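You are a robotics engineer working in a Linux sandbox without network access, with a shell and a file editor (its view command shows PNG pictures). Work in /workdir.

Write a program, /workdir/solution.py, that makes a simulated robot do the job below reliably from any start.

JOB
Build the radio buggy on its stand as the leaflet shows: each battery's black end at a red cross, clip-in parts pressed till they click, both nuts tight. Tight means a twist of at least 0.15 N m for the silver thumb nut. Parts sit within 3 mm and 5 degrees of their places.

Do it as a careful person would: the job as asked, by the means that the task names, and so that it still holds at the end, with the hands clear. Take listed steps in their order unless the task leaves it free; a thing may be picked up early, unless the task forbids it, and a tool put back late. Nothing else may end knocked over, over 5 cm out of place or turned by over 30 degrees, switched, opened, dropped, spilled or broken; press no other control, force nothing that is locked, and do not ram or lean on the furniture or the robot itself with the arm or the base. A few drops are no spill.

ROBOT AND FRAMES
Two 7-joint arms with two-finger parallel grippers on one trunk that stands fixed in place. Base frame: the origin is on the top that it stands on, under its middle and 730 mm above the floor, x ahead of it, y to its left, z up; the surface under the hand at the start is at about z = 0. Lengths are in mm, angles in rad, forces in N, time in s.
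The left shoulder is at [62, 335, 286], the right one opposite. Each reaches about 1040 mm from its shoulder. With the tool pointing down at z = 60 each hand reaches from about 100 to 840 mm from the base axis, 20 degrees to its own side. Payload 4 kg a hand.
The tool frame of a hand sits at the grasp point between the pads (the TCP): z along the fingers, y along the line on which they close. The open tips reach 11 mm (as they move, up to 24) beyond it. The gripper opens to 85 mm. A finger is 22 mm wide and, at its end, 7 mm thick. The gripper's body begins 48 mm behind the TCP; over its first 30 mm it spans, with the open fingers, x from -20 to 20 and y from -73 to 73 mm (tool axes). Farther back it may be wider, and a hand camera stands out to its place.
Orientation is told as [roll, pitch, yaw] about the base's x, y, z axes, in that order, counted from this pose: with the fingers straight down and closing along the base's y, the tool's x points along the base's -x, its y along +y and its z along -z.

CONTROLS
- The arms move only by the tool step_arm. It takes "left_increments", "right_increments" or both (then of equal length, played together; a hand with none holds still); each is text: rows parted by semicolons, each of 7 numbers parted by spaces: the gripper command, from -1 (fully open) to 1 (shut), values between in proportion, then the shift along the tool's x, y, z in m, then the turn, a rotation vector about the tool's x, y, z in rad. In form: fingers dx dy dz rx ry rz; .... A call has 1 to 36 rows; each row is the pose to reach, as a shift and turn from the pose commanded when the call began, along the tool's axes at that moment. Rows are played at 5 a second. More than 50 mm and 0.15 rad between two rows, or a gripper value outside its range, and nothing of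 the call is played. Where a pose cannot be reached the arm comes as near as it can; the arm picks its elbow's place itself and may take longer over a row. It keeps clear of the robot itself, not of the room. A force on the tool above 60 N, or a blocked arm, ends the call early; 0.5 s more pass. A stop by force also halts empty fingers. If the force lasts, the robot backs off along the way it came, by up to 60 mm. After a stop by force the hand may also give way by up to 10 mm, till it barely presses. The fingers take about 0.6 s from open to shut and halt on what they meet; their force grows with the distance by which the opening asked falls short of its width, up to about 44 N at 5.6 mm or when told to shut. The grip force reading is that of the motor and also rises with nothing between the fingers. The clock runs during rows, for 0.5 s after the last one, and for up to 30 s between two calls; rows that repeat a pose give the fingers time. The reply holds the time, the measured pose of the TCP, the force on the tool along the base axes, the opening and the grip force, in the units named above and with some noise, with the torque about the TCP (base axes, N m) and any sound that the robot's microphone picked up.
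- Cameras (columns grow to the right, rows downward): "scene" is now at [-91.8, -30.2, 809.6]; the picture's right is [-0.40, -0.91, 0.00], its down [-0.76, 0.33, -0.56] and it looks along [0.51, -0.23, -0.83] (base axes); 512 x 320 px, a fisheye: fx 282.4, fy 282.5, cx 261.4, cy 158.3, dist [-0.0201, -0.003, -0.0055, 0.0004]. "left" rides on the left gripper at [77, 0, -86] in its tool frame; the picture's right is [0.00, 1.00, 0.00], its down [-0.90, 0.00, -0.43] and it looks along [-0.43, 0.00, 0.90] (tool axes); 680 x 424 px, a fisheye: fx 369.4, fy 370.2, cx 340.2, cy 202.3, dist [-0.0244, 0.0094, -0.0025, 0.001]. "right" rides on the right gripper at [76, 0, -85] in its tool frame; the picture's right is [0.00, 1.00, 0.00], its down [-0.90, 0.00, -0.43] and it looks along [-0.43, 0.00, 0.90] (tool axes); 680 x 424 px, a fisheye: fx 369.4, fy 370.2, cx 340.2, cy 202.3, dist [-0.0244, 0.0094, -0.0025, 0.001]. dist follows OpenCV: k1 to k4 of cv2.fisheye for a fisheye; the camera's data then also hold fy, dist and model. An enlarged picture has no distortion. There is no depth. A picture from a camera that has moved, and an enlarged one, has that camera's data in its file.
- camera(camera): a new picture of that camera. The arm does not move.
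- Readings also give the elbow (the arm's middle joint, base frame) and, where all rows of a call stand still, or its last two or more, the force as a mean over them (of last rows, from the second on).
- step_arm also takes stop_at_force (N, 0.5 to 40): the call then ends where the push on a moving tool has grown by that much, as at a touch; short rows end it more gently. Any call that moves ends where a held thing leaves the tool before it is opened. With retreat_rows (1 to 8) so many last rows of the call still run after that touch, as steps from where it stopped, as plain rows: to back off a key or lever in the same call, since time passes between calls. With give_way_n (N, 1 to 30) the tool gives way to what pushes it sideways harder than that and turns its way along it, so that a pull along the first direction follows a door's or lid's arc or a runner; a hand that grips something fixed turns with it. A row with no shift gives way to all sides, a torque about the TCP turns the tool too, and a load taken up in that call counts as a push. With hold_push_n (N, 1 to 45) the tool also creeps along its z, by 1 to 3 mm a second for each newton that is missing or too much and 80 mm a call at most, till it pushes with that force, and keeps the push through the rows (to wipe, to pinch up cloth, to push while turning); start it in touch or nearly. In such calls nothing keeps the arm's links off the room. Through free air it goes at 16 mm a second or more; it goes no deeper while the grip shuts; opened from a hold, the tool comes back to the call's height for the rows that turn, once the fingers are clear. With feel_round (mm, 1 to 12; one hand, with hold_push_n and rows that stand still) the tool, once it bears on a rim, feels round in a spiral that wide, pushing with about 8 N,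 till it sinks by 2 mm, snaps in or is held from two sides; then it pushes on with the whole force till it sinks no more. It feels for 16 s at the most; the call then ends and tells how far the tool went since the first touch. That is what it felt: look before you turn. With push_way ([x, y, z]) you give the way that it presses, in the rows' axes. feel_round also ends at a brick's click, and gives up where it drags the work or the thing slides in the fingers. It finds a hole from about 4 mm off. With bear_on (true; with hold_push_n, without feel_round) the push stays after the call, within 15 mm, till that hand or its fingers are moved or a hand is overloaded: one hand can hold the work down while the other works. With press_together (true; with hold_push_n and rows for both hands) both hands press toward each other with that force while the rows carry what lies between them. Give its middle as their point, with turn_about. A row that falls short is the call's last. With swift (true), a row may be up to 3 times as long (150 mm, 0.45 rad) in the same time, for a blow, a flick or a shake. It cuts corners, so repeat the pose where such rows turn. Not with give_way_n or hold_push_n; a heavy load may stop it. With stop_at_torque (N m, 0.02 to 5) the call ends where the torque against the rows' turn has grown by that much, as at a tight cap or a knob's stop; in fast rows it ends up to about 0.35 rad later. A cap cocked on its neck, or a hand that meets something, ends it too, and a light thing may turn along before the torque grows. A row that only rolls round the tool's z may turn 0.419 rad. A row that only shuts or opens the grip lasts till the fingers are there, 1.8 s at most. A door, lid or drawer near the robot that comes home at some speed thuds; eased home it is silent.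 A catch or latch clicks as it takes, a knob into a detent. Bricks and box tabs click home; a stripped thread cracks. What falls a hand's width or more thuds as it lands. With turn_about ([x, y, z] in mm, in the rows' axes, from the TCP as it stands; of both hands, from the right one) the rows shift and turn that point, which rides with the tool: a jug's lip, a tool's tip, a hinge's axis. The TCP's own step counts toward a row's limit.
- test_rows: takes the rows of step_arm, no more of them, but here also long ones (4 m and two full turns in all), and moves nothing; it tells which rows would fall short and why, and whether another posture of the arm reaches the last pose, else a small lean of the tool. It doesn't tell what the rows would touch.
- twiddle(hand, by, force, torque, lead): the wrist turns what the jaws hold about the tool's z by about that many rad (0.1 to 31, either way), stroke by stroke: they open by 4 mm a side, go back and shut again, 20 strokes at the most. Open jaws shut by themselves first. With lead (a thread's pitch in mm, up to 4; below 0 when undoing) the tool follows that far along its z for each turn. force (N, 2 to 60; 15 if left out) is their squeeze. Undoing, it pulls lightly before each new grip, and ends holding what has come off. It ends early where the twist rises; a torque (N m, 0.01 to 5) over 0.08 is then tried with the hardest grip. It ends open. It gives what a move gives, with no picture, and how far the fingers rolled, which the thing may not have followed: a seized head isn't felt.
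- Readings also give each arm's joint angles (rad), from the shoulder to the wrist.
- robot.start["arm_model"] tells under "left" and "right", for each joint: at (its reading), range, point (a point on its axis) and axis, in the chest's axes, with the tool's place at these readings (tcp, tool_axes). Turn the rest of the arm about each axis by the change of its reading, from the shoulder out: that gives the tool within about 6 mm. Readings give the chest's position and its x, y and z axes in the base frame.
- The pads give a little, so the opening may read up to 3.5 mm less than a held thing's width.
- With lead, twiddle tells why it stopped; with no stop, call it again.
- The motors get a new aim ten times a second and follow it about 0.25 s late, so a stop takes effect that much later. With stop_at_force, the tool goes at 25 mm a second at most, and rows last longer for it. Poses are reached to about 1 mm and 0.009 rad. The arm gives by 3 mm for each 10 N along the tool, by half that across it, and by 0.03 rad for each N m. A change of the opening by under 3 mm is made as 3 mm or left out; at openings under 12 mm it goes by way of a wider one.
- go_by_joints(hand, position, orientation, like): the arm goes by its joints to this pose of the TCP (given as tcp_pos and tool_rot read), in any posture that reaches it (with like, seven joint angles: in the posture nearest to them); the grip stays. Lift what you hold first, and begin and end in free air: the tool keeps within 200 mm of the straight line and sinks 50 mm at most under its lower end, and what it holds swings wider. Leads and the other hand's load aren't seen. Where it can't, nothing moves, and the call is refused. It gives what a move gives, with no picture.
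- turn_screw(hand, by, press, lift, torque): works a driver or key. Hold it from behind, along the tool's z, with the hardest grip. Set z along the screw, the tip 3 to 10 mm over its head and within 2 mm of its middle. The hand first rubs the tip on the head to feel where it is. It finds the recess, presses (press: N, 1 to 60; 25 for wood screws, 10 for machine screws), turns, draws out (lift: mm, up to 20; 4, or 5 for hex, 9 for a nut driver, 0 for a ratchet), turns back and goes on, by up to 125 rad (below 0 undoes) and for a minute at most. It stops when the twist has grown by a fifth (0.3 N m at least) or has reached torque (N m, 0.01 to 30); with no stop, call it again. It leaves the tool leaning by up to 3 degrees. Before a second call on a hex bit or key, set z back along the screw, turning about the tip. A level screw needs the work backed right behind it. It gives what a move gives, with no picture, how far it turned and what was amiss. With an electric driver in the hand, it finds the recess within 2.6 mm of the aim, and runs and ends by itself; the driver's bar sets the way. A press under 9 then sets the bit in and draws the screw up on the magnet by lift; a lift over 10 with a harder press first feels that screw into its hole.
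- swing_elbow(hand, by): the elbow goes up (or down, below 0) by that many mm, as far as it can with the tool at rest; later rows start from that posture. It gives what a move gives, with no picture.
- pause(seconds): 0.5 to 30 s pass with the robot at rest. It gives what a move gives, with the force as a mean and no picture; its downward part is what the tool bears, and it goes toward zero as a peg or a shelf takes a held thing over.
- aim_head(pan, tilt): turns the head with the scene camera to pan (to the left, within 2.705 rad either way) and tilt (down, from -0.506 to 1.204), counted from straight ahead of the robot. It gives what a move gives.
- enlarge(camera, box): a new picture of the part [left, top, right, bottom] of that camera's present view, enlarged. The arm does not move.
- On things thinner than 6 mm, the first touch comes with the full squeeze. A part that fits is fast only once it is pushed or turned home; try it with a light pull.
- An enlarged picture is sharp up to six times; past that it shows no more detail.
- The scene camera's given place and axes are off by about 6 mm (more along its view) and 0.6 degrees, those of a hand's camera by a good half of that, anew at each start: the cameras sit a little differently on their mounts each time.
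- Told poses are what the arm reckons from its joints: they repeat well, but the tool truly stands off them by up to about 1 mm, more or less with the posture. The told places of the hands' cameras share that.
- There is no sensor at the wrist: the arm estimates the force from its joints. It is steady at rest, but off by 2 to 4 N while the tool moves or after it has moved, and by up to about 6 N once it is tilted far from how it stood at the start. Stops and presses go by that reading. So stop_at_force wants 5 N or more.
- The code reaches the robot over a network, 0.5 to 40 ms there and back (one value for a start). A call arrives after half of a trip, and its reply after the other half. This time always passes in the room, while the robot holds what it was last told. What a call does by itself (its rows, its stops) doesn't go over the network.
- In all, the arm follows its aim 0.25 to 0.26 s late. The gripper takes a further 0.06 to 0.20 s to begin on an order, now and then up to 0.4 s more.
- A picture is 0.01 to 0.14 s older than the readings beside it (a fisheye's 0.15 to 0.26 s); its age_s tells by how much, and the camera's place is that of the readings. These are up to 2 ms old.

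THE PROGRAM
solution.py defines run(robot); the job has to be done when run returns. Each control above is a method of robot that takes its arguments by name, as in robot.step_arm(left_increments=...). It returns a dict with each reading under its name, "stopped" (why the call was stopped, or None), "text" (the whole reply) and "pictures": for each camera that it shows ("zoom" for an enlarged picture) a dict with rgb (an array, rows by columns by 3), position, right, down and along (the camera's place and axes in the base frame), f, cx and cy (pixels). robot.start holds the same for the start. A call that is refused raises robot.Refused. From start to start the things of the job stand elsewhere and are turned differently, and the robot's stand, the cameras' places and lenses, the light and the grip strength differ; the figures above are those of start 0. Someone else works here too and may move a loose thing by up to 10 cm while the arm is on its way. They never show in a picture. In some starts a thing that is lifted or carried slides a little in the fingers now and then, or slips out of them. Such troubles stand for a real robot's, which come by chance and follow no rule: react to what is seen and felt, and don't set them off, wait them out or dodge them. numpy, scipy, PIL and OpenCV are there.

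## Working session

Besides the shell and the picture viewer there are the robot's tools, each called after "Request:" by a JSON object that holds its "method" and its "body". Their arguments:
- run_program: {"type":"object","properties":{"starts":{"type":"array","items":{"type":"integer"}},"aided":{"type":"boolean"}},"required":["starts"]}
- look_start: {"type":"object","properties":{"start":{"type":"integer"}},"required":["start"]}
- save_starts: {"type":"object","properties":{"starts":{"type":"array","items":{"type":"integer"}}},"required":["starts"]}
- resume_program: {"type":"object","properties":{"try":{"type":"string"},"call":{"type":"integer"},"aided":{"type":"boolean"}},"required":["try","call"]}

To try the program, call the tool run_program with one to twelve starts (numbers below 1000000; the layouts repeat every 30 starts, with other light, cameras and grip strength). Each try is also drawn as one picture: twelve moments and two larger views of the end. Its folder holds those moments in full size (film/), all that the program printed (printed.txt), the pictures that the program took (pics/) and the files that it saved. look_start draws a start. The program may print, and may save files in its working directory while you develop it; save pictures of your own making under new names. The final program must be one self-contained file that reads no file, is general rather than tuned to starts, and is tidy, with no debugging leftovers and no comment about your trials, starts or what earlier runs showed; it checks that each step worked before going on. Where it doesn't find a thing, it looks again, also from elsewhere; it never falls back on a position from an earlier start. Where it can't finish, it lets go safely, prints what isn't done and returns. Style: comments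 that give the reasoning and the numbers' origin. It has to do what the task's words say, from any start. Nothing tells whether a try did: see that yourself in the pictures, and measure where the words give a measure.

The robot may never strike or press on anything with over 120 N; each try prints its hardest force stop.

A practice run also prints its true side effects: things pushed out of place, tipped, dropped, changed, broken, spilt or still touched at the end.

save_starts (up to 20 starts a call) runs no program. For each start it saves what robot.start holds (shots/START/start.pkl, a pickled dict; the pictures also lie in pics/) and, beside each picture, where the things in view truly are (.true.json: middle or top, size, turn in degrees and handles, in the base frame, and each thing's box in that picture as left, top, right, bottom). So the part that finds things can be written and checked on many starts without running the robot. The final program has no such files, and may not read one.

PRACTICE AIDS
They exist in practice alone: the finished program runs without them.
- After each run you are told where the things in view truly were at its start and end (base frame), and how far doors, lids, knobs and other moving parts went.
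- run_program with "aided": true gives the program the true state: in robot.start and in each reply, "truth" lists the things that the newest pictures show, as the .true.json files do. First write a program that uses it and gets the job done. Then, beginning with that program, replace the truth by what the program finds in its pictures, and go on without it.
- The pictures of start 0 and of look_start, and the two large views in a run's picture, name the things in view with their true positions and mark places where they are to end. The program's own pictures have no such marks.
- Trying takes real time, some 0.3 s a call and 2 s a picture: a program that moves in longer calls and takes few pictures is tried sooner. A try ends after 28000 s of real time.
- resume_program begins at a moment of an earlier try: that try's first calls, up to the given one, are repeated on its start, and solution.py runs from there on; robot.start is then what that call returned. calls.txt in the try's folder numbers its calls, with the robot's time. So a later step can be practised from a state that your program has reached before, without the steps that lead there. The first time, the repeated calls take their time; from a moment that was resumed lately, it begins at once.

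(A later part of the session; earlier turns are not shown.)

```bash
cd /workdir && cat src/g_work.py src/z_main.py tools/dev.py
```

```text
# ---------------------------------------------------------------- looking about

class Lookout:
    """Uses the cameras to keep the room's picture of things true."""

    def __init__(self, session, room):
        self.session, self.room = session, room

    def park(self):
        for hand in self.room.hands:
            joints = self.room.parking(hand)
            self.room.travel(hand, joints)
            hand.resting = joints

    def get_bearings(self):
        """Finds the room's fixed things with the head, and then more exactly with the hands."""
        room, mount = self.room, Mount()
        # The first look is only good for getting the arms out of the way; later ones are spares.
        for k, pan in enumerate((0, 0, -0.4, 0.4)):
            self.session.call('aim_head', pan=pan, tilt=1.1)
            find_room(room, [self.session.enlarge('scene', (u, v, u + 190, v + 190), mount) for u in (0, 161, 322) for v in (0, 130)])
            note('room', room.table, *[(t.pose[:3, 3], np.degrees(rotvec(t.pose)[2]).round()) for t in (*room.things, *room.furniture[1:-4])])
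            if k and room.chassis is not None and len(room.racks) == 2:
                break
            self.park()
        if room.chassis is None:
            raise Trouble('the chassis is not in sight')
        rough = room.chassis.pose
        for hand in room.hands:
            self.calibrate(hand)
        # The head's camera is off by much the same for all that it saw.
        error = (room.chassis.pose - rough)[:3, 3] * (1, 1, 0)
        room.table = tuple(corner + error[:2] for corner in room.table)
        for thing in (*room.racks, *room.furniture[1:]):
            thing.pose = shift(error) @ thing.pose
        for rack in room.racks:
            top = self.look_down(rack.middle, rack.solid.radius + 40)
            yaw = np.arctan2(rack.pose[1, 0], rack.pose[0, 0])
            rack.pose = (top.fixture(rack.solid, (yaw, yaw + np.pi), spots=[top.lifted(rack.middle, 0)]) or rack).pose
            note('rack', rack.pose[:3, 3], np.degrees(rotvec(rack.pose)[2]), view=top.views[0], things=[rack])

    def calibrate(self, hand):
        """Finds how the hand's camera truly sits, and the chassis with it, by looking at that from several sides."""
        room, chassis, shots = self.room, self.room.chassis, []
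        room.make_way(hand)
        side = np.sign(hand.chain.shoulder[1])
        for bearing, tilt, distance in ((0, 0.45, 230), (-1.5, 0.6, 200), (-3.0, 0.45, 170), (-2.3, 0.2, 240), (1.2, 0.45, 200),
                                        (-0.8, 0.5, 180), (2.3, 0.45, 220)):
            pose = hand.pose_to_see(chassis.pose[:3, 3], side * bearing, tilt, distance)
            joints, _ = room.posture(hand, [pose], FULL_GAP, low=True, like=hand.joints)
            if joints is None or len(shots) == 4:
                continue
            room.travel(hand, joints)
            view = hand.look(chassis.outline())
            # The head's view may be 15 mm off, too far for edges to be matched; the colours bring it nearer.
            top = top_view(room, view, chassis.middle, 260)
            lying = shift(-chassis.pose[:3, 3] * (1, 1, 0)) @ chassis.pose
            seen = Thing(CHASSIS, (*top.match(CHASSIS, [lying], top.lifted(chassis.middle, 0)), chassis.pose)[0])
            support = fit([view], seen, [], (8, 8, 8, 0.02, 0.02, 0.03), (10, 5, 2.5, 1.2, 0.6))
            note('calibrate', hand.name, support, seen.pose[:3, 3], view=view, things=[seen])
            if support > 0.55:
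                shots.append((view.told, inv(view.pose) @ seen.pose))
                hand.mount.offset, chassis.pose = solve_mount(shots, chassis.pose)
        note('mount', len(shots), hand.mount.offset[:3, 3], np.degrees(rotvec(hand.mount.offset)), chassis.pose[:3, 3], np.degrees(rotvec(chassis.pose)))
        if len(shots) < 3:
            raise Trouble('the chassis cannot be made out')

    def aim(self, point, sights, distance):
        """Brings a hand's camera to one of the sights (bearing, tilt, cost) that is easily reached and unblocked; returns the hand."""
        room, found = self.room, []
        options = [(cost + 0.4 * np.linalg.norm(hand.chain.shoulder - point) / 200, k, hand, bearing, tilt)
                   for k, (hand, (bearing, tilt, cost)) in enumerate(itertools.product(room.hands, sights))]
        for cost, k, hand, bearing, tilt in sorted(options):
            if found and cost > min(found)[0]:
                break
            pose = hand.pose_to_see(point, bearing, tilt, distance, above=0.17)
            eye = carry(pose, hand.camera[:3, 3])
            rays = point + 25 * BALL * (1, 1, 0) - eye
            blocked = np.any([thing.cast(eye, rays)[0] < 0.9 for thing in (*room.furniture, *room.feet)], axis=0).mean()
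            joints, awkward = room.posture(hand, [pose], FULL_GAP, low=True, margin=20)
            if joints is not None and blocked < 0.5:
                found.append((cost + 4 * blocked + awkward + 0.2 * np.abs(joints - hand.joints).max(), k, hand, joints))
        if not found:
            raise Trouble('no camera can get a look at the place')
        _, _, hand, joints = min(found)
        room.make_way(hand)
        room.travel(hand, joints)
        if hand.asked_gap < FULL_GAP:
            hand.set_gap(FULL_GAP)
        return hand

    def look_down(self, point, reach, slant=0):
        """A top view of all within reach of the point, from as nearly overhead as can be, or else with this slant."""
        sights = [(bearing, tilt, 3 * abs(tilt - slant)) for bearing in STEPS[::2] for tilt in (0, 0.25, 0.5, 0.75)]
        hand = self.aim(point, sights, 330)
        return top_view(self.room, hand.look(point + reach * BALL * (1, 1, 0)), point, reach + 15)

    def search(self, needed, wanted, around, slant=0, guesses=()):
        """Looks over the table, outwards from a point, until the needed kinds are all there. Wanted ones are noted on the way."""
        room = self.room
        (near, right), (far, left) = room.table
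        unseen = np.array(list(itertools.product(np.arange(near + 40, far - 40, 30), np.arange(right + 40, left - 40, 30), [0])))
        unseen = unseen[np.min([thing.clearance(unseen + 10 * Z) for thing in (*room.furniture, *room.feet)], axis=0) > 30]

        def lacking():
            families = collections.Counter(kind.family for kind in needed)
            families.subtract(part.kind.family for part in room.parts)
            return [kind for kind in needed if families[kind.family] > 0]

        while len(unseen) and lacking():
            worth = np.exp(-np.linalg.norm(unseen - around, axis=1) / 250)
            point = unseen[np.argmax((cdist(unseen, unseen) < 140) @ worth)]
            unseen = unseen[np.linalg.norm(unseen - point, axis=1) > 70]
            try:
                top = self.look_down(point, 200, slant)
            except Trouble:
                note('no look', point)
                continue
            found = examine(room, top, wanted, guesses)
            # Near the picture's rim a part may be cut off, so that does not count as seen.
            inner = int(22 / top.step)
            top.seen = cv2.erode(top.seen.astype(np.uint8), np.ones((2 * inner + 1,) * 2), borderValue=0) > 0
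            unseen = unseen[~top.shows_cells(top.cells(unseen))]
            note('search', point, len(unseen), *found, view=top.views[0], things=found, top=(point, 215))
            if len({kind.family for kind in lacking()}) == 1:
                self.rummage(top, lacking()[0])

    def rummage(self, top, kind):
        """A part that has fallen on something may lie anyhow, so a patch of its colours that nothing accounts for is studied."""
        for spot in top.spots(kind.solid, 0.06 * len(kind.solid.skin(2)))[:2]:
            level = self.room.level(top.lifted(spot, 30))
            part = Part(kind, shift(top.lifted(spot, level + 10) - carry(kind.rests[0], kind.solid.middle)) @ kind.rests[0])
            self.study(part, top.views[0])
            if part in self.room.parts:
                break

    def inspect(self, seen, kind, wanted, slant=0, guesses=()):
        """Looks closely at where a part was seen; returns the nearest part of this kind as it lies now, or None."""
        room, point = self.room, seen.middle
        room.parts = [other for other in room.parts if other is not seen]
        top = self.look_down(point, seen.solid.radius + 60, slant)
        found = examine(room, top, wanted, [seen, *guesses])
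        note('inspect', kind.name, *found, view=top.views[0], things=found, top=(point, seen.solid.radius + 75))
        part = min((other for other in found if other.kind is kind), key=lambda other: np.linalg.norm(other.middle - point), default=None)
        if part is None:
            return None
        skin = carry(part.pose, part.solid.skin(4))
        if room.misses or part.support < 0.7 or min(thing.clearance(skin).min() for thing in room.things if thing is not part) < 3:
            self.study(part, top.views[0])
        return part if part in room.parts else None

    def study(self, part, view):
        """Looks from more sides at a part, as one view does not tell how high it is or how it leans. What proves false is struck off."""
        room, views = self.room, [view]
        # Its like may have been seen in its stead, so those must not hide it.
        others = [thing for thing in room.things if thing.solid is not part.solid]
        skin = carry(part.pose, part.solid.skin(4))
        note('study', part, view=view, things=[part])
        while len(views) < 4:
            sights = []
            for bearing in STEPS[::2]:
                line = np.array([0.68 * np.cos(bearing), 0.68 * np.sin(bearing), -0.73])
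                eye = part.middle - 230 * line
                hidden = np.any([thing.cast(eye, skin - eye)[0] < 0.97 for thing in others], axis=0).mean()
                alike = max(line @ unit(part.middle - view.pose[:3, 3]) for view in views)
                sights += [(bearing, tilt, 4 * hidden + 3 * (0.75 - tilt) + 8 * alike) for tilt in (0.75, 0.5)]
            views.append(self.aim(part.middle, sights, 230).look(part.outline(30)))
            note('study+', view=views[-1], things=[part])
            if len(views) == 2 and part.support > 0.7:
                level = Thing(part.solid, part.pose)
                fit(views, level, others, lying_doubt(part, 2, 0.05))
                if min(agreed([view], level, others) for view in views) > 0.82:
                    part.pose = level.pose
                    note('settle level', part)
                    return
        before = part.pose  #DEV
        settle(part, views, others)
        note('settle', part, np.degrees(rotvec(part.pose @ inv(before))), view=views[-1], things=[part])
        room.parts = [other for other in room.parts if other is not part]
        if part.support > part.kind.least_support + 0.05:
            room.parts = [other for other in room.parts if not other.overlaps(part)] + [part]


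def run(robot):
    builder = Builder(robot)
    try:
        builder.prepare()
        while builder.steps:
            builder.do_next()
    except (Trouble, Hopeless, robot.Refused) as trouble:
        print(f'Stopped: {trouble}. Not fitted: {", ".join(kind.name for kind in builder.wanted)}.')
    else:
        print('The buggy is built.', *builder.doubts, sep='\n')
    try:
        builder.recover()
        builder.lookout.park()
    except (Trouble, robot.Refused) as trouble:
        print(f'The arms could not be parked: {trouble}.')


import faulthandler, resource; faulthandler.enable(open('fault.txt', 'w'))
import json, pickle, base64, zlib, time, traceback
np.set_printoptions(suppress=True, precision=2, linewidth=200)
KINDS_BY_NAME = {k.name: k for k in (MOTOR, REAR_AXLE, FRONT_AXLE, COVER, CLAMP, BATTERY, BUMPER, RECEIVER, BODY, NUT, WING, AERIAL)}
class DEV: born = time.time(); cpu = 0; took = 0; calls = 0; notes = 0; clock = 0; robot = None; quiet = False
def keep(name, view, hand=None, **extra):
    cv2.imwrite(name + '.png', view.rgb[..., ::-1])
    T = view.told
    d = dict(position=T[:3, 3].tolist(), right=T[:3, 0].tolist(), down=T[:3, 1].tolist(), along=T[:3, 2].tolist(), f=view.f,
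             cx=view.centre[0] + 0.5, cy=view.centre[1] + 0.5, mount=view.mount.offset.tolist(), **extra)
    if hand is not None: d.update(arm=hand.name, tool=hand.pose.tolist(), gap=hand.gap)
    json.dump(d, open(name + '.json', 'w'))
def odd(r):
    known = ('time_s', 'left_', 'right_', 'chest', 'head pan', 'left joints allow', 'right joints allow')
    return ' | '.join(l for l in r['text'].split('\n') if l.strip() and not l.startswith(known))
def log(text):
    with open('log.txt', 'a') as f: f.write(text + '\n')
def solid_name(s):
    for k, v in globals().items():
        if v is s: return k
        if isinstance(v, Kind) and v.solid is s: return k + '.solid'
    return [(c.astype('float32'), p) for c, p in s.pieces]
DBG = 0
def note(*items, view=None, things=(), top=None):
    items = ['%s(%d,%d,%d)%.2f' % (i.kind.name.split()[-1 if 'axle' not in i.kind.name else 0], *i.middle, i.support) if isinstance(i, Part) else i for i in items]
    text = ' '.join('%.2f' % i if isinstance(i, (float, np.floating)) else str(i) for i in items)
    if view is not None:
        name = 'n%04d' % DEV.calls
        DEV.notes += 1
        cover = [(t.solid.pieces, t.pose) for t in view.cover]
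        pickle.dump(dict(jpg=cv2.imencode(".jpg", view.rgb, [1, 97])[1], told=view.told, f=view.f, centre=view.centre, mount=view.mount.offset, cover=cover,
                         things=[(solid_name(t.solid), t.pose) for t in things], room=[(solid_name(t.solid), t.pose) for t in DEV.room.things], text=text, top=top, table=DEV.room.table), open(name + '_%d.pkl' % DEV.notes, 'wb'))
    log('%4d %6.1f  %s' % (DEV.calls, DEV.clock, text))
class Counting:
    def __init__(self, robot, start=None): self._r = robot; self.start = start or robot.start; self.Refused = robot.Refused; self.last = robot.start
    def __getattr__(self, name):
        def call(**a):
            if time.time() - DEV.born > 3600: raise RuntimeError('dev time limit')
            spent = min(30, time.process_time() - DEV.cpu)
            try: r = getattr(self._r, name)(**a)
            except self.Refused as e:
                h = a.get('hand', 'left'); log('REFUSED %s %s %s from %s %s' % (name, e, {k: np.round(v, 2) if isinstance(v, list) else str(v)[:80] for k, v in a.items()}, DEV.room.hands[0].session.reading[h + '_tcp_pos'], DEV.room.hands[0].session.reading[h + '_joint angles'])); raise
            DEV.cpu = time.process_time(); DEV.took = r.get('time_s', DEV.clock) - DEV.clock - spent
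            DEV.calls += 1; DEV.clock = r.get('time_s', DEV.clock); self.last = r
            if name != 'enlarge' and (odd(r) or r.get('stopped')): log('%4d %6.1f    <%s> %s' % (DEV.calls, DEV.clock, name, odd(r)[:400]))
            return r
        return call
def checkpoint(b, tag):
    b.session.call('pause', seconds=0.5)
    room = b.room
    state = dict(calls=DEV.calls, tag=tag, start=b.session.robot.start, hands=[(h.mount.offset, h.mount.gains, h.asked_gap, h.resting) for h in b.hands],
                 chassis=room.chassis.pose, racks=[(solid_name(t.solid), t.pose) for t in room.racks], furniture=[(solid_name(t.solid), t.pose) for t in room.furniture[1:]],
                 parts=[(p.kind.name, p.pose) for p in room.parts], table=room.table, left=len(b.steps), last=b.last_seen)
    state['start'] = {k: v for k, v in state['start'].items() if k != 'truth'}
    state['start']['pictures'] = {k: {**v, 'rgb': np.zeros_like(v['rgb'])} for k, v in state['start']['pictures'].items()}
    open('state_%s.pkl' % tag, 'wb').write(zlib.compress(pickle.dumps(state)))
    log('CHECKPOINT %s call %d cpu %.0f mem %d' % (tag, DEV.calls, time.process_time(), resource.getrusage(resource.RUSAGE_SELF).ru_maxrss / 1000))
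def unname(s): return eval(s) if isinstance(s, str) else Solid([(np.array(c, float), p) for c, p in s])
def restore(robot, state):
    b = Builder(Counting(robot, state['start'])); b.session.reading = robot.start; DEV.calls = state['calls']; room = DEV.room = b.room
    for h, (m, gains, g, r) in zip(b.hands, state['hands']): h.mount.offset, h.mount.gains, h.asked_gap, h.resting = m, gains, g, r; h.aim = h.pose
    done = len(b.steps) - state['left']
    room.chassis = Thing(Solid(CHASSIS.pieces + [p for s in b.steps[:done] for p in moved(s.place, s.kind.solid.pieces)]) if done else CHASSIS, state['chassis'])
    del b.steps[:done]
    room.racks = [Thing(unname(s), p) for s, p in state['racks']]
    room.furniture += [Thing(unname(s), p) for s, p in state['furniture']]
    room.parts = [Part(KINDS_BY_NAME[n], p) for n, p in state['parts']]
    room.table, b.last_seen = state['table'], state['last']
    return b
```

```bash
cd /workdir && head -c 29000 src/h_build.py
```

```text
# ---------------------------------------------------------------- the work

class Step:
    """A part's place in the chassis' frame.

    entry: the height over that place from which it has to be well in line. rest: how high over it it comes to rest
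    before it is pressed or screwed home. let_go: the height at which the fingers leave it, where they have no room further down.
    """

    def __init__(self, kind, place, entry, clips=True, rest=1.2, let_go=0):
        self.kind, self.place, self.entry, self.clips, self.rest, self.let_go = kind, place, entry, clips, rest, let_go

    def goal(self, chassis):
        """The part's pose when the fingers leave it."""
        return shift(self.let_go * Z) @ chassis.pose @ self.place


def leaflet_steps(battery_yaws):
    return [
        Step(MOTOR, shift(-66, -6.5, 13), 4),
        Step(REAR_AXLE, shift(AXLES[0], 0, 13), 10, clips=False, rest=0),
        Step(COVER, shift(-76, 0, 0), 25),
        Step(FRONT_AXLE, shift(AXLES[1], 0, 13), 9, clips=False, rest=0),
        Step(CLAMP, shift(AXLES[1], 0, 0), 6),
        *(Step(BATTERY, shift(BAY_MIDDLE, y, 7) @ turn(Z * yaw), 12, rest=4, let_go=7 if y else 12.5) for y, yaw in zip(BAYS, battery_yaws)),
        Step(BUMPER, shift(110, 0, 0), 11),
        Step(RECEIVER, shift(38, 0, 0), 5),
        Step(BODY, shift(0, 0, 32), 16, clips=False, rest=0),
        *(Step(NUT, shift(x, 0, 35), 14, clips=False, rest=4.5) for x in POSTS),
        Step(AERIAL, shift(-76, 13, 35.6), 9),
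        Step(WING, shift(-110.4, 0, 0), 35)]


def battery_yaws(view, chassis):
    """For each bay, the turn that brings a battery's black end to the red cross."""
    def redness(x, y):
        tone = tones(sample(view.log, view.pixels(carry(chassis.pose, [(x, y, 0) + 3 * BALL * (1, 1, 0)]))))
        return tone[..., 1].mean()
    note('crosses', [(round(float(redness(BAY_MIDDLE + 16, y)), 2), round(float(redness(BAY_MIDDLE - 16, y)), 2)) for y in BAYS], view=view)
    return [0 if redness(BAY_MIDDLE + 16, y) > redness(BAY_MIDDLE - 16, y) else np.pi for y in BAYS]


CLIP_FORCE = 27     # N; the stiffest clips need about 20
NUT_TORQUE = 0.3    # N m; twice what is asked, as the wrist feels the twist only to about 0.1
PITCH = 0.8         # of the M5 posts


class Builder:
    def __init__(self, robot):
        self.session = Session(robot)
        self.hands = [Hand(self.session, name) for name in ('left', 'right')]
        self.room = Room(self.hands)
        self.lookout = Lookout(self.session, self.room)
        self.steps = leaflet_steps([0] * len(BAYS))     # those still to do
        self.held = None        # the plan by which a hand holds a part
        self.tried = False      # whether the present part has been to its place
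        self.turned = 0.0       # how far it has been screwed down since
        self.stopovers = 0      # how often something has been put down for its sake
        self.doubts = []        # what could not be made sure of
        self.lost = None        # a part that has slipped out of the hand
        self.last_seen = None   # where to begin looking for a part that has gone

    @property
    def wanted(self):
        return [step.kind for step in self.steps]

    def prepare(self):
        lookout, room = self.lookout, self.room
        lookout.get_bearings()
        self.steps = leaflet_steps(battery_yaws(lookout.look_down(room.chassis.pose[:3, 3], 70).views[0], room.chassis))
        self.last_seen = room.chassis.middle
        lookout.search(self.wanted, self.wanted, self.last_seen)

    def do_next(self):
        """Fits the next part; whatever goes wrong, it begins again with a look at how things are."""
        room, step = self.room, self.steps[0]
        room.misses, room.dead_ends, self.session.sounds = [], [], []
        self.tried, self.turned, self.stopovers = False, 0.0, 0
        for _ in range(10):
            try:
                part = self.locate(step)
                if not self.sits(part, step):
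                    self.bring(part, step)
                self.fasten(part, step)
                break
            except Trouble as trouble:
                print(f'{step.kind.name}: {trouble}')
                note('TROUBLE', step.kind.name, trouble)
                self.recover()
        else:
            raise Trouble(f'the {step.kind.name} could not be fitted')
        # From now on it is a piece of the buggy.
        room.chassis = Thing(Solid(room.chassis.solid.pieces + moved(step.place, part.solid.pieces)), room.chassis.pose)
        del self.steps[0]
        room.parts = [other for other in room.parts if other is not part and other.kind in self.wanted]

    # ------------------------------------------------------------ taking

    def locate(self, step):
        """A part for this step, as it lies now."""
        room, kind = self.room, step.kind
        place = room.chassis.pose @ step.place
        guesses = [Part(kind, shift(step.rest * Z) @ place)] if self.tried else []
        family = [other for other in dict.fromkeys(self.wanted) if other.family is kind.family]
        if self.lost:
            # Even if there is another like it: it may have fallen on the buggy.
            like = [part.kind for part in (self.lost, *room.parts) if part.kind.family is self.lost.kind.family]
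            self.lost = None
            self.lookout.search(like, self.wanted, self.last_seen, 0, guesses)
        # The lamp's glare may hide a part from one side, so the looks change their slant.
        for slant in (0, 0.3, 0.55, 0, 0.55):
            self.lookout.search(family, self.wanted, self.last_seen, slant, guesses)
            known = [part for part in room.parts if part.kind.family is kind.family]
            for part in sorted(known, key=lambda part: (part.kind is not kind, np.linalg.norm(part.middle - place[:3, 3]))):
                self.last_seen = part.middle
                part = self.lookout.inspect(part, kind, self.wanted, slant, guesses)
                if part is not None:
                    return part
        raise Hopeless(f'the {kind.name} is nowhere to be seen')

    def sits(self, part, step):
        """Whether the part is so near its place that it only has to be fastened."""
        place = self.room.chassis.pose @ step.place
        pose = part.pose_like(place)
        off = (pose - place)[:3, 3]
        return np.linalg.norm(off[:2]) < 3 and abs(off[2]) < step.rest + 4 and apart(pose, place)[1] < 0.1 + 0.025 * step.rest

    def bring(self, part, step):
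        """Takes the part, by way of the table if need be, and sets it into its place."""
        room = self.room
        raised, fitted = Thing(part.solid, shift(8 * Z) @ part.pose), Thing(part.solid, room.chassis.pose @ step.place)
        # In the way is what lies on it, and what it would come down on or shut in, as the wheels stand out over the table.
        for other in room.parts:
            skin = carry(other.pose, other.solid.skin(4))
            on_top = other.middle[2] > part.middle[2] and raised.clearance(skin).min() < -1
            if other is not part and (on_top or fitted.clearance(skin, 40).min() < 30):
                self.clear_away(other)
        hand = None     # that already stands before the part
        for _ in range(6):
            plan, direct = plan_next(room, part, step.goal(room.chassis), hand)
            if plan is None:
                near = [other for other in room.parts if other is not part
                        and other.clearance(carry(part.pose, part.solid.skin(4))).min() < 25]
                if near:
                    self.clear_away(min(near, key=lambda other: np.linalg.norm(other.middle - part.middle)))
                raise Trouble('there is no way to grip it')
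            note('plan', part.kind.name, plan.hand.name, plan.cost, direct, *(np.arccos(-(pose @ plan.grip)[2, 2] * 0.99999) for pose in (plan.start, plan.goal)), plan.hold.axis)
            hand = plan.hand
            if self.approach(plan):
                self.grasp(plan)
                if direct:
                    return self.put_in(plan, step)
                self.put_down(plan)
                hand = None
        raise Trouble('it cannot be brought to its place')

    def clear_away(self, other):
        """Moves a part that is in the way to a free spot, after which things have to be looked at again."""
        room, other = self.room, self.lookout.inspect(other, other.kind, self.wanted)
        if other is None:
            return
        step = next(step for step in self.steps if step.kind is other.kind)
        plan = plan_stopover(Site(room, other, other.pose), Site(room, other, step.goal(room.chassis)))
        if plan and self.approach(plan):
            self.grasp(plan)
            self.put_down(plan)
            raise Trouble(f'the {other.kind.name} was in the way')

    def approach(self, plan):
        """Brings the hand before the part and looks at it; tells whether the plan still holds."""
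        room, hand, part = self.room, plan.hand, plan.part
        room.make_way(hand)
        part.pose = plan.start
        gap = min(FULL_GAP, plan.hold.width + plan.opening)
        planned = part.pose @ plan.grip
        # It counts as a miss until the part is in the hand.
        room.misses.append(planned)
        joints, _ = room.posture(hand, [planned @ shift(-BACK_OFF * Z), planned, shift(40 * Z) @ planned], round(gap), margin=6, care=0.3)
        if joints is None:
            raise Trouble('it is out of reach')
        room.set_gap(hand, gap)
        room.travel(hand, joints)
        view = hand.look(part.outline(20))
        support = fit([view], part, room.things, lying_doubt(part, 3, 0.05), (5, 2.5, 1.2, 0.6))
        tool = part.pose @ plan.grip
        distance, angle = apart(tool, planned)
        room_left = free_depth(tool, room.skin_near(part.middle, but=part), (round(plan.hold.gap), round(gap)), 0.7)
        note('approach', support, distance, angle, room_left, view=view, things=[part])
        if support < 0.5:
            raise Trouble('it does not lie as it did')
        room.misses.pop()
        return distance < 20 and angle < 0.2 and room_left > -0.5

    def grasp(self, plan):
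        hand, part = plan.hand, plan.part
        tool, gap = part.pose @ plan.grip, hand.asked_gap
        hand.slide(tool @ shift(-28 * Z))
        met = hand.feel(tool, 12, speed=25)
        if not met:
            hand.set_gap(0)
        note('grasp', met, hand.gap, plan.hold.width, (inv(tool) @ hand.pose)[:3, 3], hand.read('ft_force'))
        if met or not plan.hold.least_gap < hand.gap < plan.hold.width + 1.5:
            self.room.misses.append(tool)
            hand.set_gap(gap)
            hand.slide(tool @ shift(-BACK_OFF * Z))
            raise Trouble('the fingers met something' if met else 'the fingers missed it')
        # The fingers have centred it between them.
        centre = carry(inv(hand.pose) @ part.pose, np.eye(3)[plan.hold.axis] * np.mean(plan.hold.span))
        plan.grip = inv(part.pose) @ hand.pose @ shift(centre[1] * Y)
        self.held = plan
        hand.slide(shift(40 * Z) @ hand.pose)
        self.check_grip(plan)

    def check_held(self, plan):
        plan.part.pose = plan.hand.pose @ inv(plan.grip)
        if plan.hand.gap < plan.hold.least_gap:
            raise Trouble('it has slipped out')

    def check_grip(self, plan, also=()):
        """Measures how the part sits in the fingers, in a picture that takes in these points too; returns that."""
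        self.check_held(plan)
        hand, part, hold = plan.hand, plan.part, plan.hold
        view = hand.look(np.vstack([part.outline(8), *also]))
        solid = part.solid
        if hold.squash:
            solid = Solid(moved(np.diag(1 + np.eye(4)[hold.axis] * (hand.gap / hold.width - 1)), solid.pieces))
        others = [thing for thing in self.room.things if thing is not part]
        # Between flat pads it can only slide in their plane, and turn in it. One view tells that turn badly,
        # so a larger change is believed only where it fits clearly better.
        spins = part.kind.round_about is not None and abs(part.kind.round_about[hold.axis]) > 0.9
        before, support = part.pose, fit([view], Thing(solid, part.pose), others, np.ones(6), ())
        supports = [support]  #DEV
        for slide, twist, reach, gain in ((0.7, 0.006, (3,), 0.04), (2, 0.05, (5, 2.5), 0.04), (6, 0.2, (12, 6, 3), 0.12)):
            held = Thing(solid, before)
            better = fit([view], held, others, (slide, 0.3, slide, 0.006, 0.001 if spins else twist, 0.006), (*reach, 1.2, 0.6), hand.pose)
            supports.append(better)  #DEV
            if better > support + gain:
                support, part.pose = better, held.pose
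        note('in hand', np.round(supports, 2), hand.pose[:3, :3].T @ (part.middle - carry(before, part.solid.middle)), np.degrees(rotvec(inv(hand.pose) @ part.pose @ plan.grip)), view=view, things=[Thing(solid, part.pose)])
        if support < 0.45:
            raise Trouble('it cannot be made out between the fingers')
        plan.grip = inv(part.pose) @ hand.pose
        return view

    # ------------------------------------------------------------ putting

    def carry_over(self, plan, height):
        hand, load = plan.hand, (plan.part, plan.grip)
        tool = plan.goal @ plan.grip
        joints, _ = self.room.posture(hand, [shift(height * Z) @ tool, tool], round(hand.gap), load, margin=6, care=0.3)
        if joints is None:
            raise Trouble('its place is out of reach')
        self.room.travel(hand, joints, load)

    def let_go(self, plan):
        hand = plan.hand
        plan.part.pose = hand.pose @ inv(plan.grip)
        self.held, self.last_seen = None, plan.part.middle
        hand.set_gap(max(hand.gap, plan.hold.width) + LET_GO)
        hand.slide(hand.pose @ shift(-BACK_OFF * Z), speed=80)

    def put_down(self, plan):
        self.carry_over(plan, 25)
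        self.check_grip(plan)
        plan.hand.slide(shift(5 * Z) @ plan.goal @ plan.grip)
        plan.hand.feel(shift(-0.3 * Z) @ plan.goal @ plan.grip, 6)
        self.let_go(plan)
        plan.part.pose = plan.goal
        self.stopovers += 1
        if self.stopovers > 8:
            raise Hopeless(f'no change of grip brings the {self.steps[0].kind.name} nearer to its place')

    def recover(self):
        """Gets the hands empty: a part that is still held goes back to the table as it was picked up."""
        room, plan = self.room, self.held
        if plan is None:
            return
        hand, part = plan.hand, plan.part
        room.misses.append(plan.start @ plan.grip)
        lying = shift(-carry(plan.start, part.solid.middle) * (1, 1, 0) - carry(plan.start, part.solid.corners)[:, 2].min() * Z) @ plan.start
        spots = [shift(spot) @ lying for spot in free_spots(room, part)]
        for plan.goal in [plan.start] * bool(room.level(plan.start[:3, 3]) < DECK - 8) + [spot for spot in spots if has_room(room, part, spot)]:
            try:
                self.check_held(plan)
                if room.spare(hand, hand.joints[None], round(hand.gap), (part, plan.grip))[0] < 8:
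                    hand.slide(shift(35 * Z) @ hand.pose, speed=60)
                self.carry_over(plan, 30)
                break
            except Trouble:
                continue
        if hand.gap > plan.hold.least_gap:
            hand.feel(shift(-hand.pose[2, 3] * Z) @ hand.pose, 6, speed=25)
            self.let_go(plan)
        else:
            self.held, self.last_seen, self.lost = None, part.middle, part
            room.parts.remove(part)
            hand.slide(shift(40 * Z) @ hand.pose, speed=80)

    def buggy_in(self, view, part, pieces=()):
        """The buggy as this view shows it. The errors of arm and camera are in that, and drop out against the part's.

        pieces: those of the part, where it counts as a piece of the buggy.
        """
        room = self.room
        seen = Thing(Solid([*room.chassis.solid.pieces, *pieces]), room.chassis.pose)
        others = [thing for thing in room.things[1:] if not (pieces and thing is part)]
        # The arm is off by a millimetre or so, and the chassis can turn by half a degree in its stand.
        support = fit([view], seen, others, (1.2, 1.2, 0.4, 0.002, 0.002, 0.01))
        note('buggy', support, (inv(room.chassis.pose) @ seen.pose)[:3, 3], np.degrees(rotvec(inv(room.chassis.pose) @ seen.pose)[2]), view=view, things=[seen, part])
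        return Thing(room.chassis.solid, seen.pose if support > 0.4 else room.chassis.pose)

    def line_up(self, plan, step):
        """Holds the part just over its place; returns the tool's pose that seats it."""
        room, hand, part = self.room, plan.hand, plan.part
        place = shift(-step.let_go * Z) @ inv(room.chassis.pose) @ plan.goal
        goal = room.chassis.pose @ place
        for height in (8, 5, 5, 5):
            hand.slide(shift((step.entry + height) * Z) @ goal @ plan.grip)
            view = self.check_grip(plan, [Thing(part.solid, goal).outline(25)])
            goal = self.buggy_in(view, part).pose @ place
            off = (part.pose - goal)[:3, 3]
            note('line up', off, np.degrees(rotvec(part.pose @ inv(goal))))
            if np.linalg.norm(off[:2]) < 2.5 and apart(part.pose_like(goal), goal)[1] < 0.012 + 0.3 / part.solid.radius:
                break
        # Small turns are not followed well, so the rest of the way is a pure shift.
        tool = frame(*hand.aim[:3, :3].T, hand.pose[:3, 3] - off)
        if free_depth(shift(step.let_go * Z) @ tool, room.skin_near(tool[:3, 3], but=part), [round(hand.gap)], 0) < -3:
            raise Trouble('it has slid so that the fingers have no room')
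        return tool

    @property
    def clicked(self):
        return self.session.sounds.count('snap') > self.session.sounds.count('pop')

    def put_in(self, plan, step):
        hand = plan.hand
        self.carry_over(plan, step.entry + 22 - step.let_go)
        push, self.tried, self.turned = step.clips and plan.hold.firm and not step.let_go, True, 0.0
        for attempt in range(3):
            tool = self.line_up(plan, step)
            hand.slide(shift((step.entry + 2) * Z) @ tool)
            met = hand.feel(shift((step.let_go - 2) * Z) @ tool, 8)
            self.check_held(plan)

            def caught():
                return hand.pose[2, 3] - tool[2, 3] > max(step.rest, step.let_go) + 3.5

            note('down', met, hand.pose[:3, 3] - tool[:3, 3], hand.read('ft_force'))
            down = (-hand.pose[2, :3]).tolist()
            if attempt and met and (push or caught()):
                hand.play([hand.aim] * 6, hold_push_n=CLIP_FORCE if push else 9, push_way=down, feel_round=3)
                note('felt round', hand.pose[:3, 3] - tool[:3, 3], hand.read('ft_force'))
            elif push and not caught():
                hand.play([hand.aim] * 10, hold_push_n=CLIP_FORCE, push_way=down)
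                note('pushed', hand.pose[:3, 3] - tool[:3, 3], hand.read('ft_force'))
            if self.clicked or not caught() and (not push or attempt):
                # The arm is a spring: it would jump as the fingers open. Drawing back all the way could unclip the part.
                hand.slide(shift(-1.2 * Z * push) @ hand.pose)
                return self.let_go(plan)
        raise Trouble('it does not go into its place')

    # ------------------------------------------------------------ fastening

    def check_place(self, hand, part, step):
        """Makes sure that the part stands in its place; returns its pose as this hand sees it."""
        room = self.room
        height = 0 if self.clicked else max(0, step.rest - self.turned * PITCH / (2 * np.pi))
        place = shift(height * Z) @ step.place
        part.pose = room.chassis.pose @ place
        view = hand.look(part.outline(20))
        # One view mixes up height and sideways shift. So buggy and part are first fitted as one,
        # and the part counts as out of place only if it fits clearly better elsewhere.
        seen = self.buggy_in(view, part, moved(place, part.solid.pieces))
        others = [seen, *(thing for thing in room.things[1:] if thing is not part)]
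        there, elsewhere = (Thing(part.solid, seen.pose @ place) for _ in range(2))
        support = fit([view], there, others, (0.4, 0.4, 0.8, 0.01, 0.01, 0.01), (1.5, 1, 0.6))
        rival = fit([view], elsewhere, others, (3, 3, 2, 0.06, 0.06, 0.06), (6, 3, 1.5, 0.6))
        note('placed', support, (inv(seen.pose) @ there.pose - place)[:3, 3], rival, height, view=view, things=[there])
        if support < max(0.55, rival - 0.2):
            raise Trouble('it is not in its place')
        return there.pose

    def fasten(self, part, step):
        """Presses or screws home a part that has been set in its place, and checks it."""
        hand = min(self.hands, key=lambda hand: np.linalg.norm(hand.pose[:3, 3] - part.middle))
        if step.kind is NUT:
            hand = self.screw(hand, part, step)
        for force in (CLIP_FORCE, 40, 40):
            if step.clips and not self.clicked:
                self.check_place(hand, part, step)
                hand = self.press(hand, part, step, force)
        self.check_place(hand, part, step)
        # Pulling at it to find out would lift the chassis off its stand.
        if step.clips and not self.clicked:
            self.doubts.append(f'the {step.kind.name} is pressed into its place, but no click was heard')

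    def press(self, hand, part, step, force):
        """Presses on the part's top with shut fingers; returns the hand that did."""
        room = self.room
        top = carry(room.chassis.pose @ step.place, Z * (200 - part.solid.cast(200 * Z, -Z[None])[0][0]))
        skin, found = room.skin_near(top, but=part), []
        for other, yaw in itertools.product(self.hands, STEPS[::2]):
            tool = frame(*(room.chassis.pose @ turn(Z * yaw) @ TOOL_DOWN)[:3, :3].T, top + tip_reach(0) * Z)
            free = free_depth(tool, skin, [0], 1.0)
            joints, cost = room.posture(other, [shift(30 * Z) @ tool, tool], 0, like=other.joints) if free > 0.5 else (None, 0)
            if joints is not None:
                found.append((cost + 5 * (other is not hand) - min(free, 5) / 3, len(found), other, joints, tool))
        if not found:
            raise Trouble('no finger can get at it')
        _, _, hand, joints, tool = min(found)
        room.make_way(hand)
        room.set_gap(hand, 0)
        room.travel(hand, joints)
        hand.feel(shift(-3 * Z) @ tool, 6, speed=25)
        hand.play([hand.aim] * 10, hold_push_n=force)
        note('pressed', force, hand.pose[:3, 3] - tool[:3, 3], hand.read('ft_force'))
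        hand.slide(shift(45 * Z) @ tool)
        return hand

    def screw(self, hand, part, step):
        """Twiddles a nut tight; returns the hand that did."""
        room, tight = self.room, 0
        # The fingers take the top 9 mm of it, which keeps them over the cabin as they turn.
        grip = shift(0, 0, 19 + tip_reach(26)) @ TOOL_DOWN
        over = shift(35 * Z) @ room.chassis.pose @ step.place @ grip
        found = [(cost + 1.5 * (other is not hand), k, other, joints) for k, (other, yaw) in enumerate(itertools.product(self.hands, STEPS[::6]))
                 for joints, cost in [room.posture(other, [over @ turn(Z * yaw)], 40)] if joints is not None]
        if not found:
            raise Trouble('no hand can stand upright over it')
        _, _, hand, joints = min(found)
        joints[6] = 0       # the wrist then has room for strokes either way
        room.make_way(hand)
        for _ in range(8):
            room.set_gap(hand, 38)
            room.travel(hand, joints)
            tool = frame(*hand.aim[:3, :3].T, (self.check_place(hand, part, step) @ grip)[:3, 3])
            if hand.feel(tool, 12, speed=25):
                hand.slide(shift(35 * Z) @ hand.pose)
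                raise Trouble('the fingers met something')
            text = self.session.call('twiddle', hand=hand.name, by=31, force=15, torque=NUT_TORQUE, lead=PITCH)['text']
            hand.aim, hand.asked_gap = hand.pose, hand.gap
            self.turned += sum(map(float, re.findall(r'fingers rolled: ([\d.]+)', text)))
            note('twiddled', hand.pose[:3, 3] - tool[:3, 3], hand.gap, hand.joints)
            hand.slide(shift(35 * Z) @ hand.pose)
            # A nut that is really tight stops a second try as well.
            tight = tight + 1 if 'rose to the torque' in text else 0
            if tight == 2:
                return hand
        raise Trouble('it does not get tight')
```

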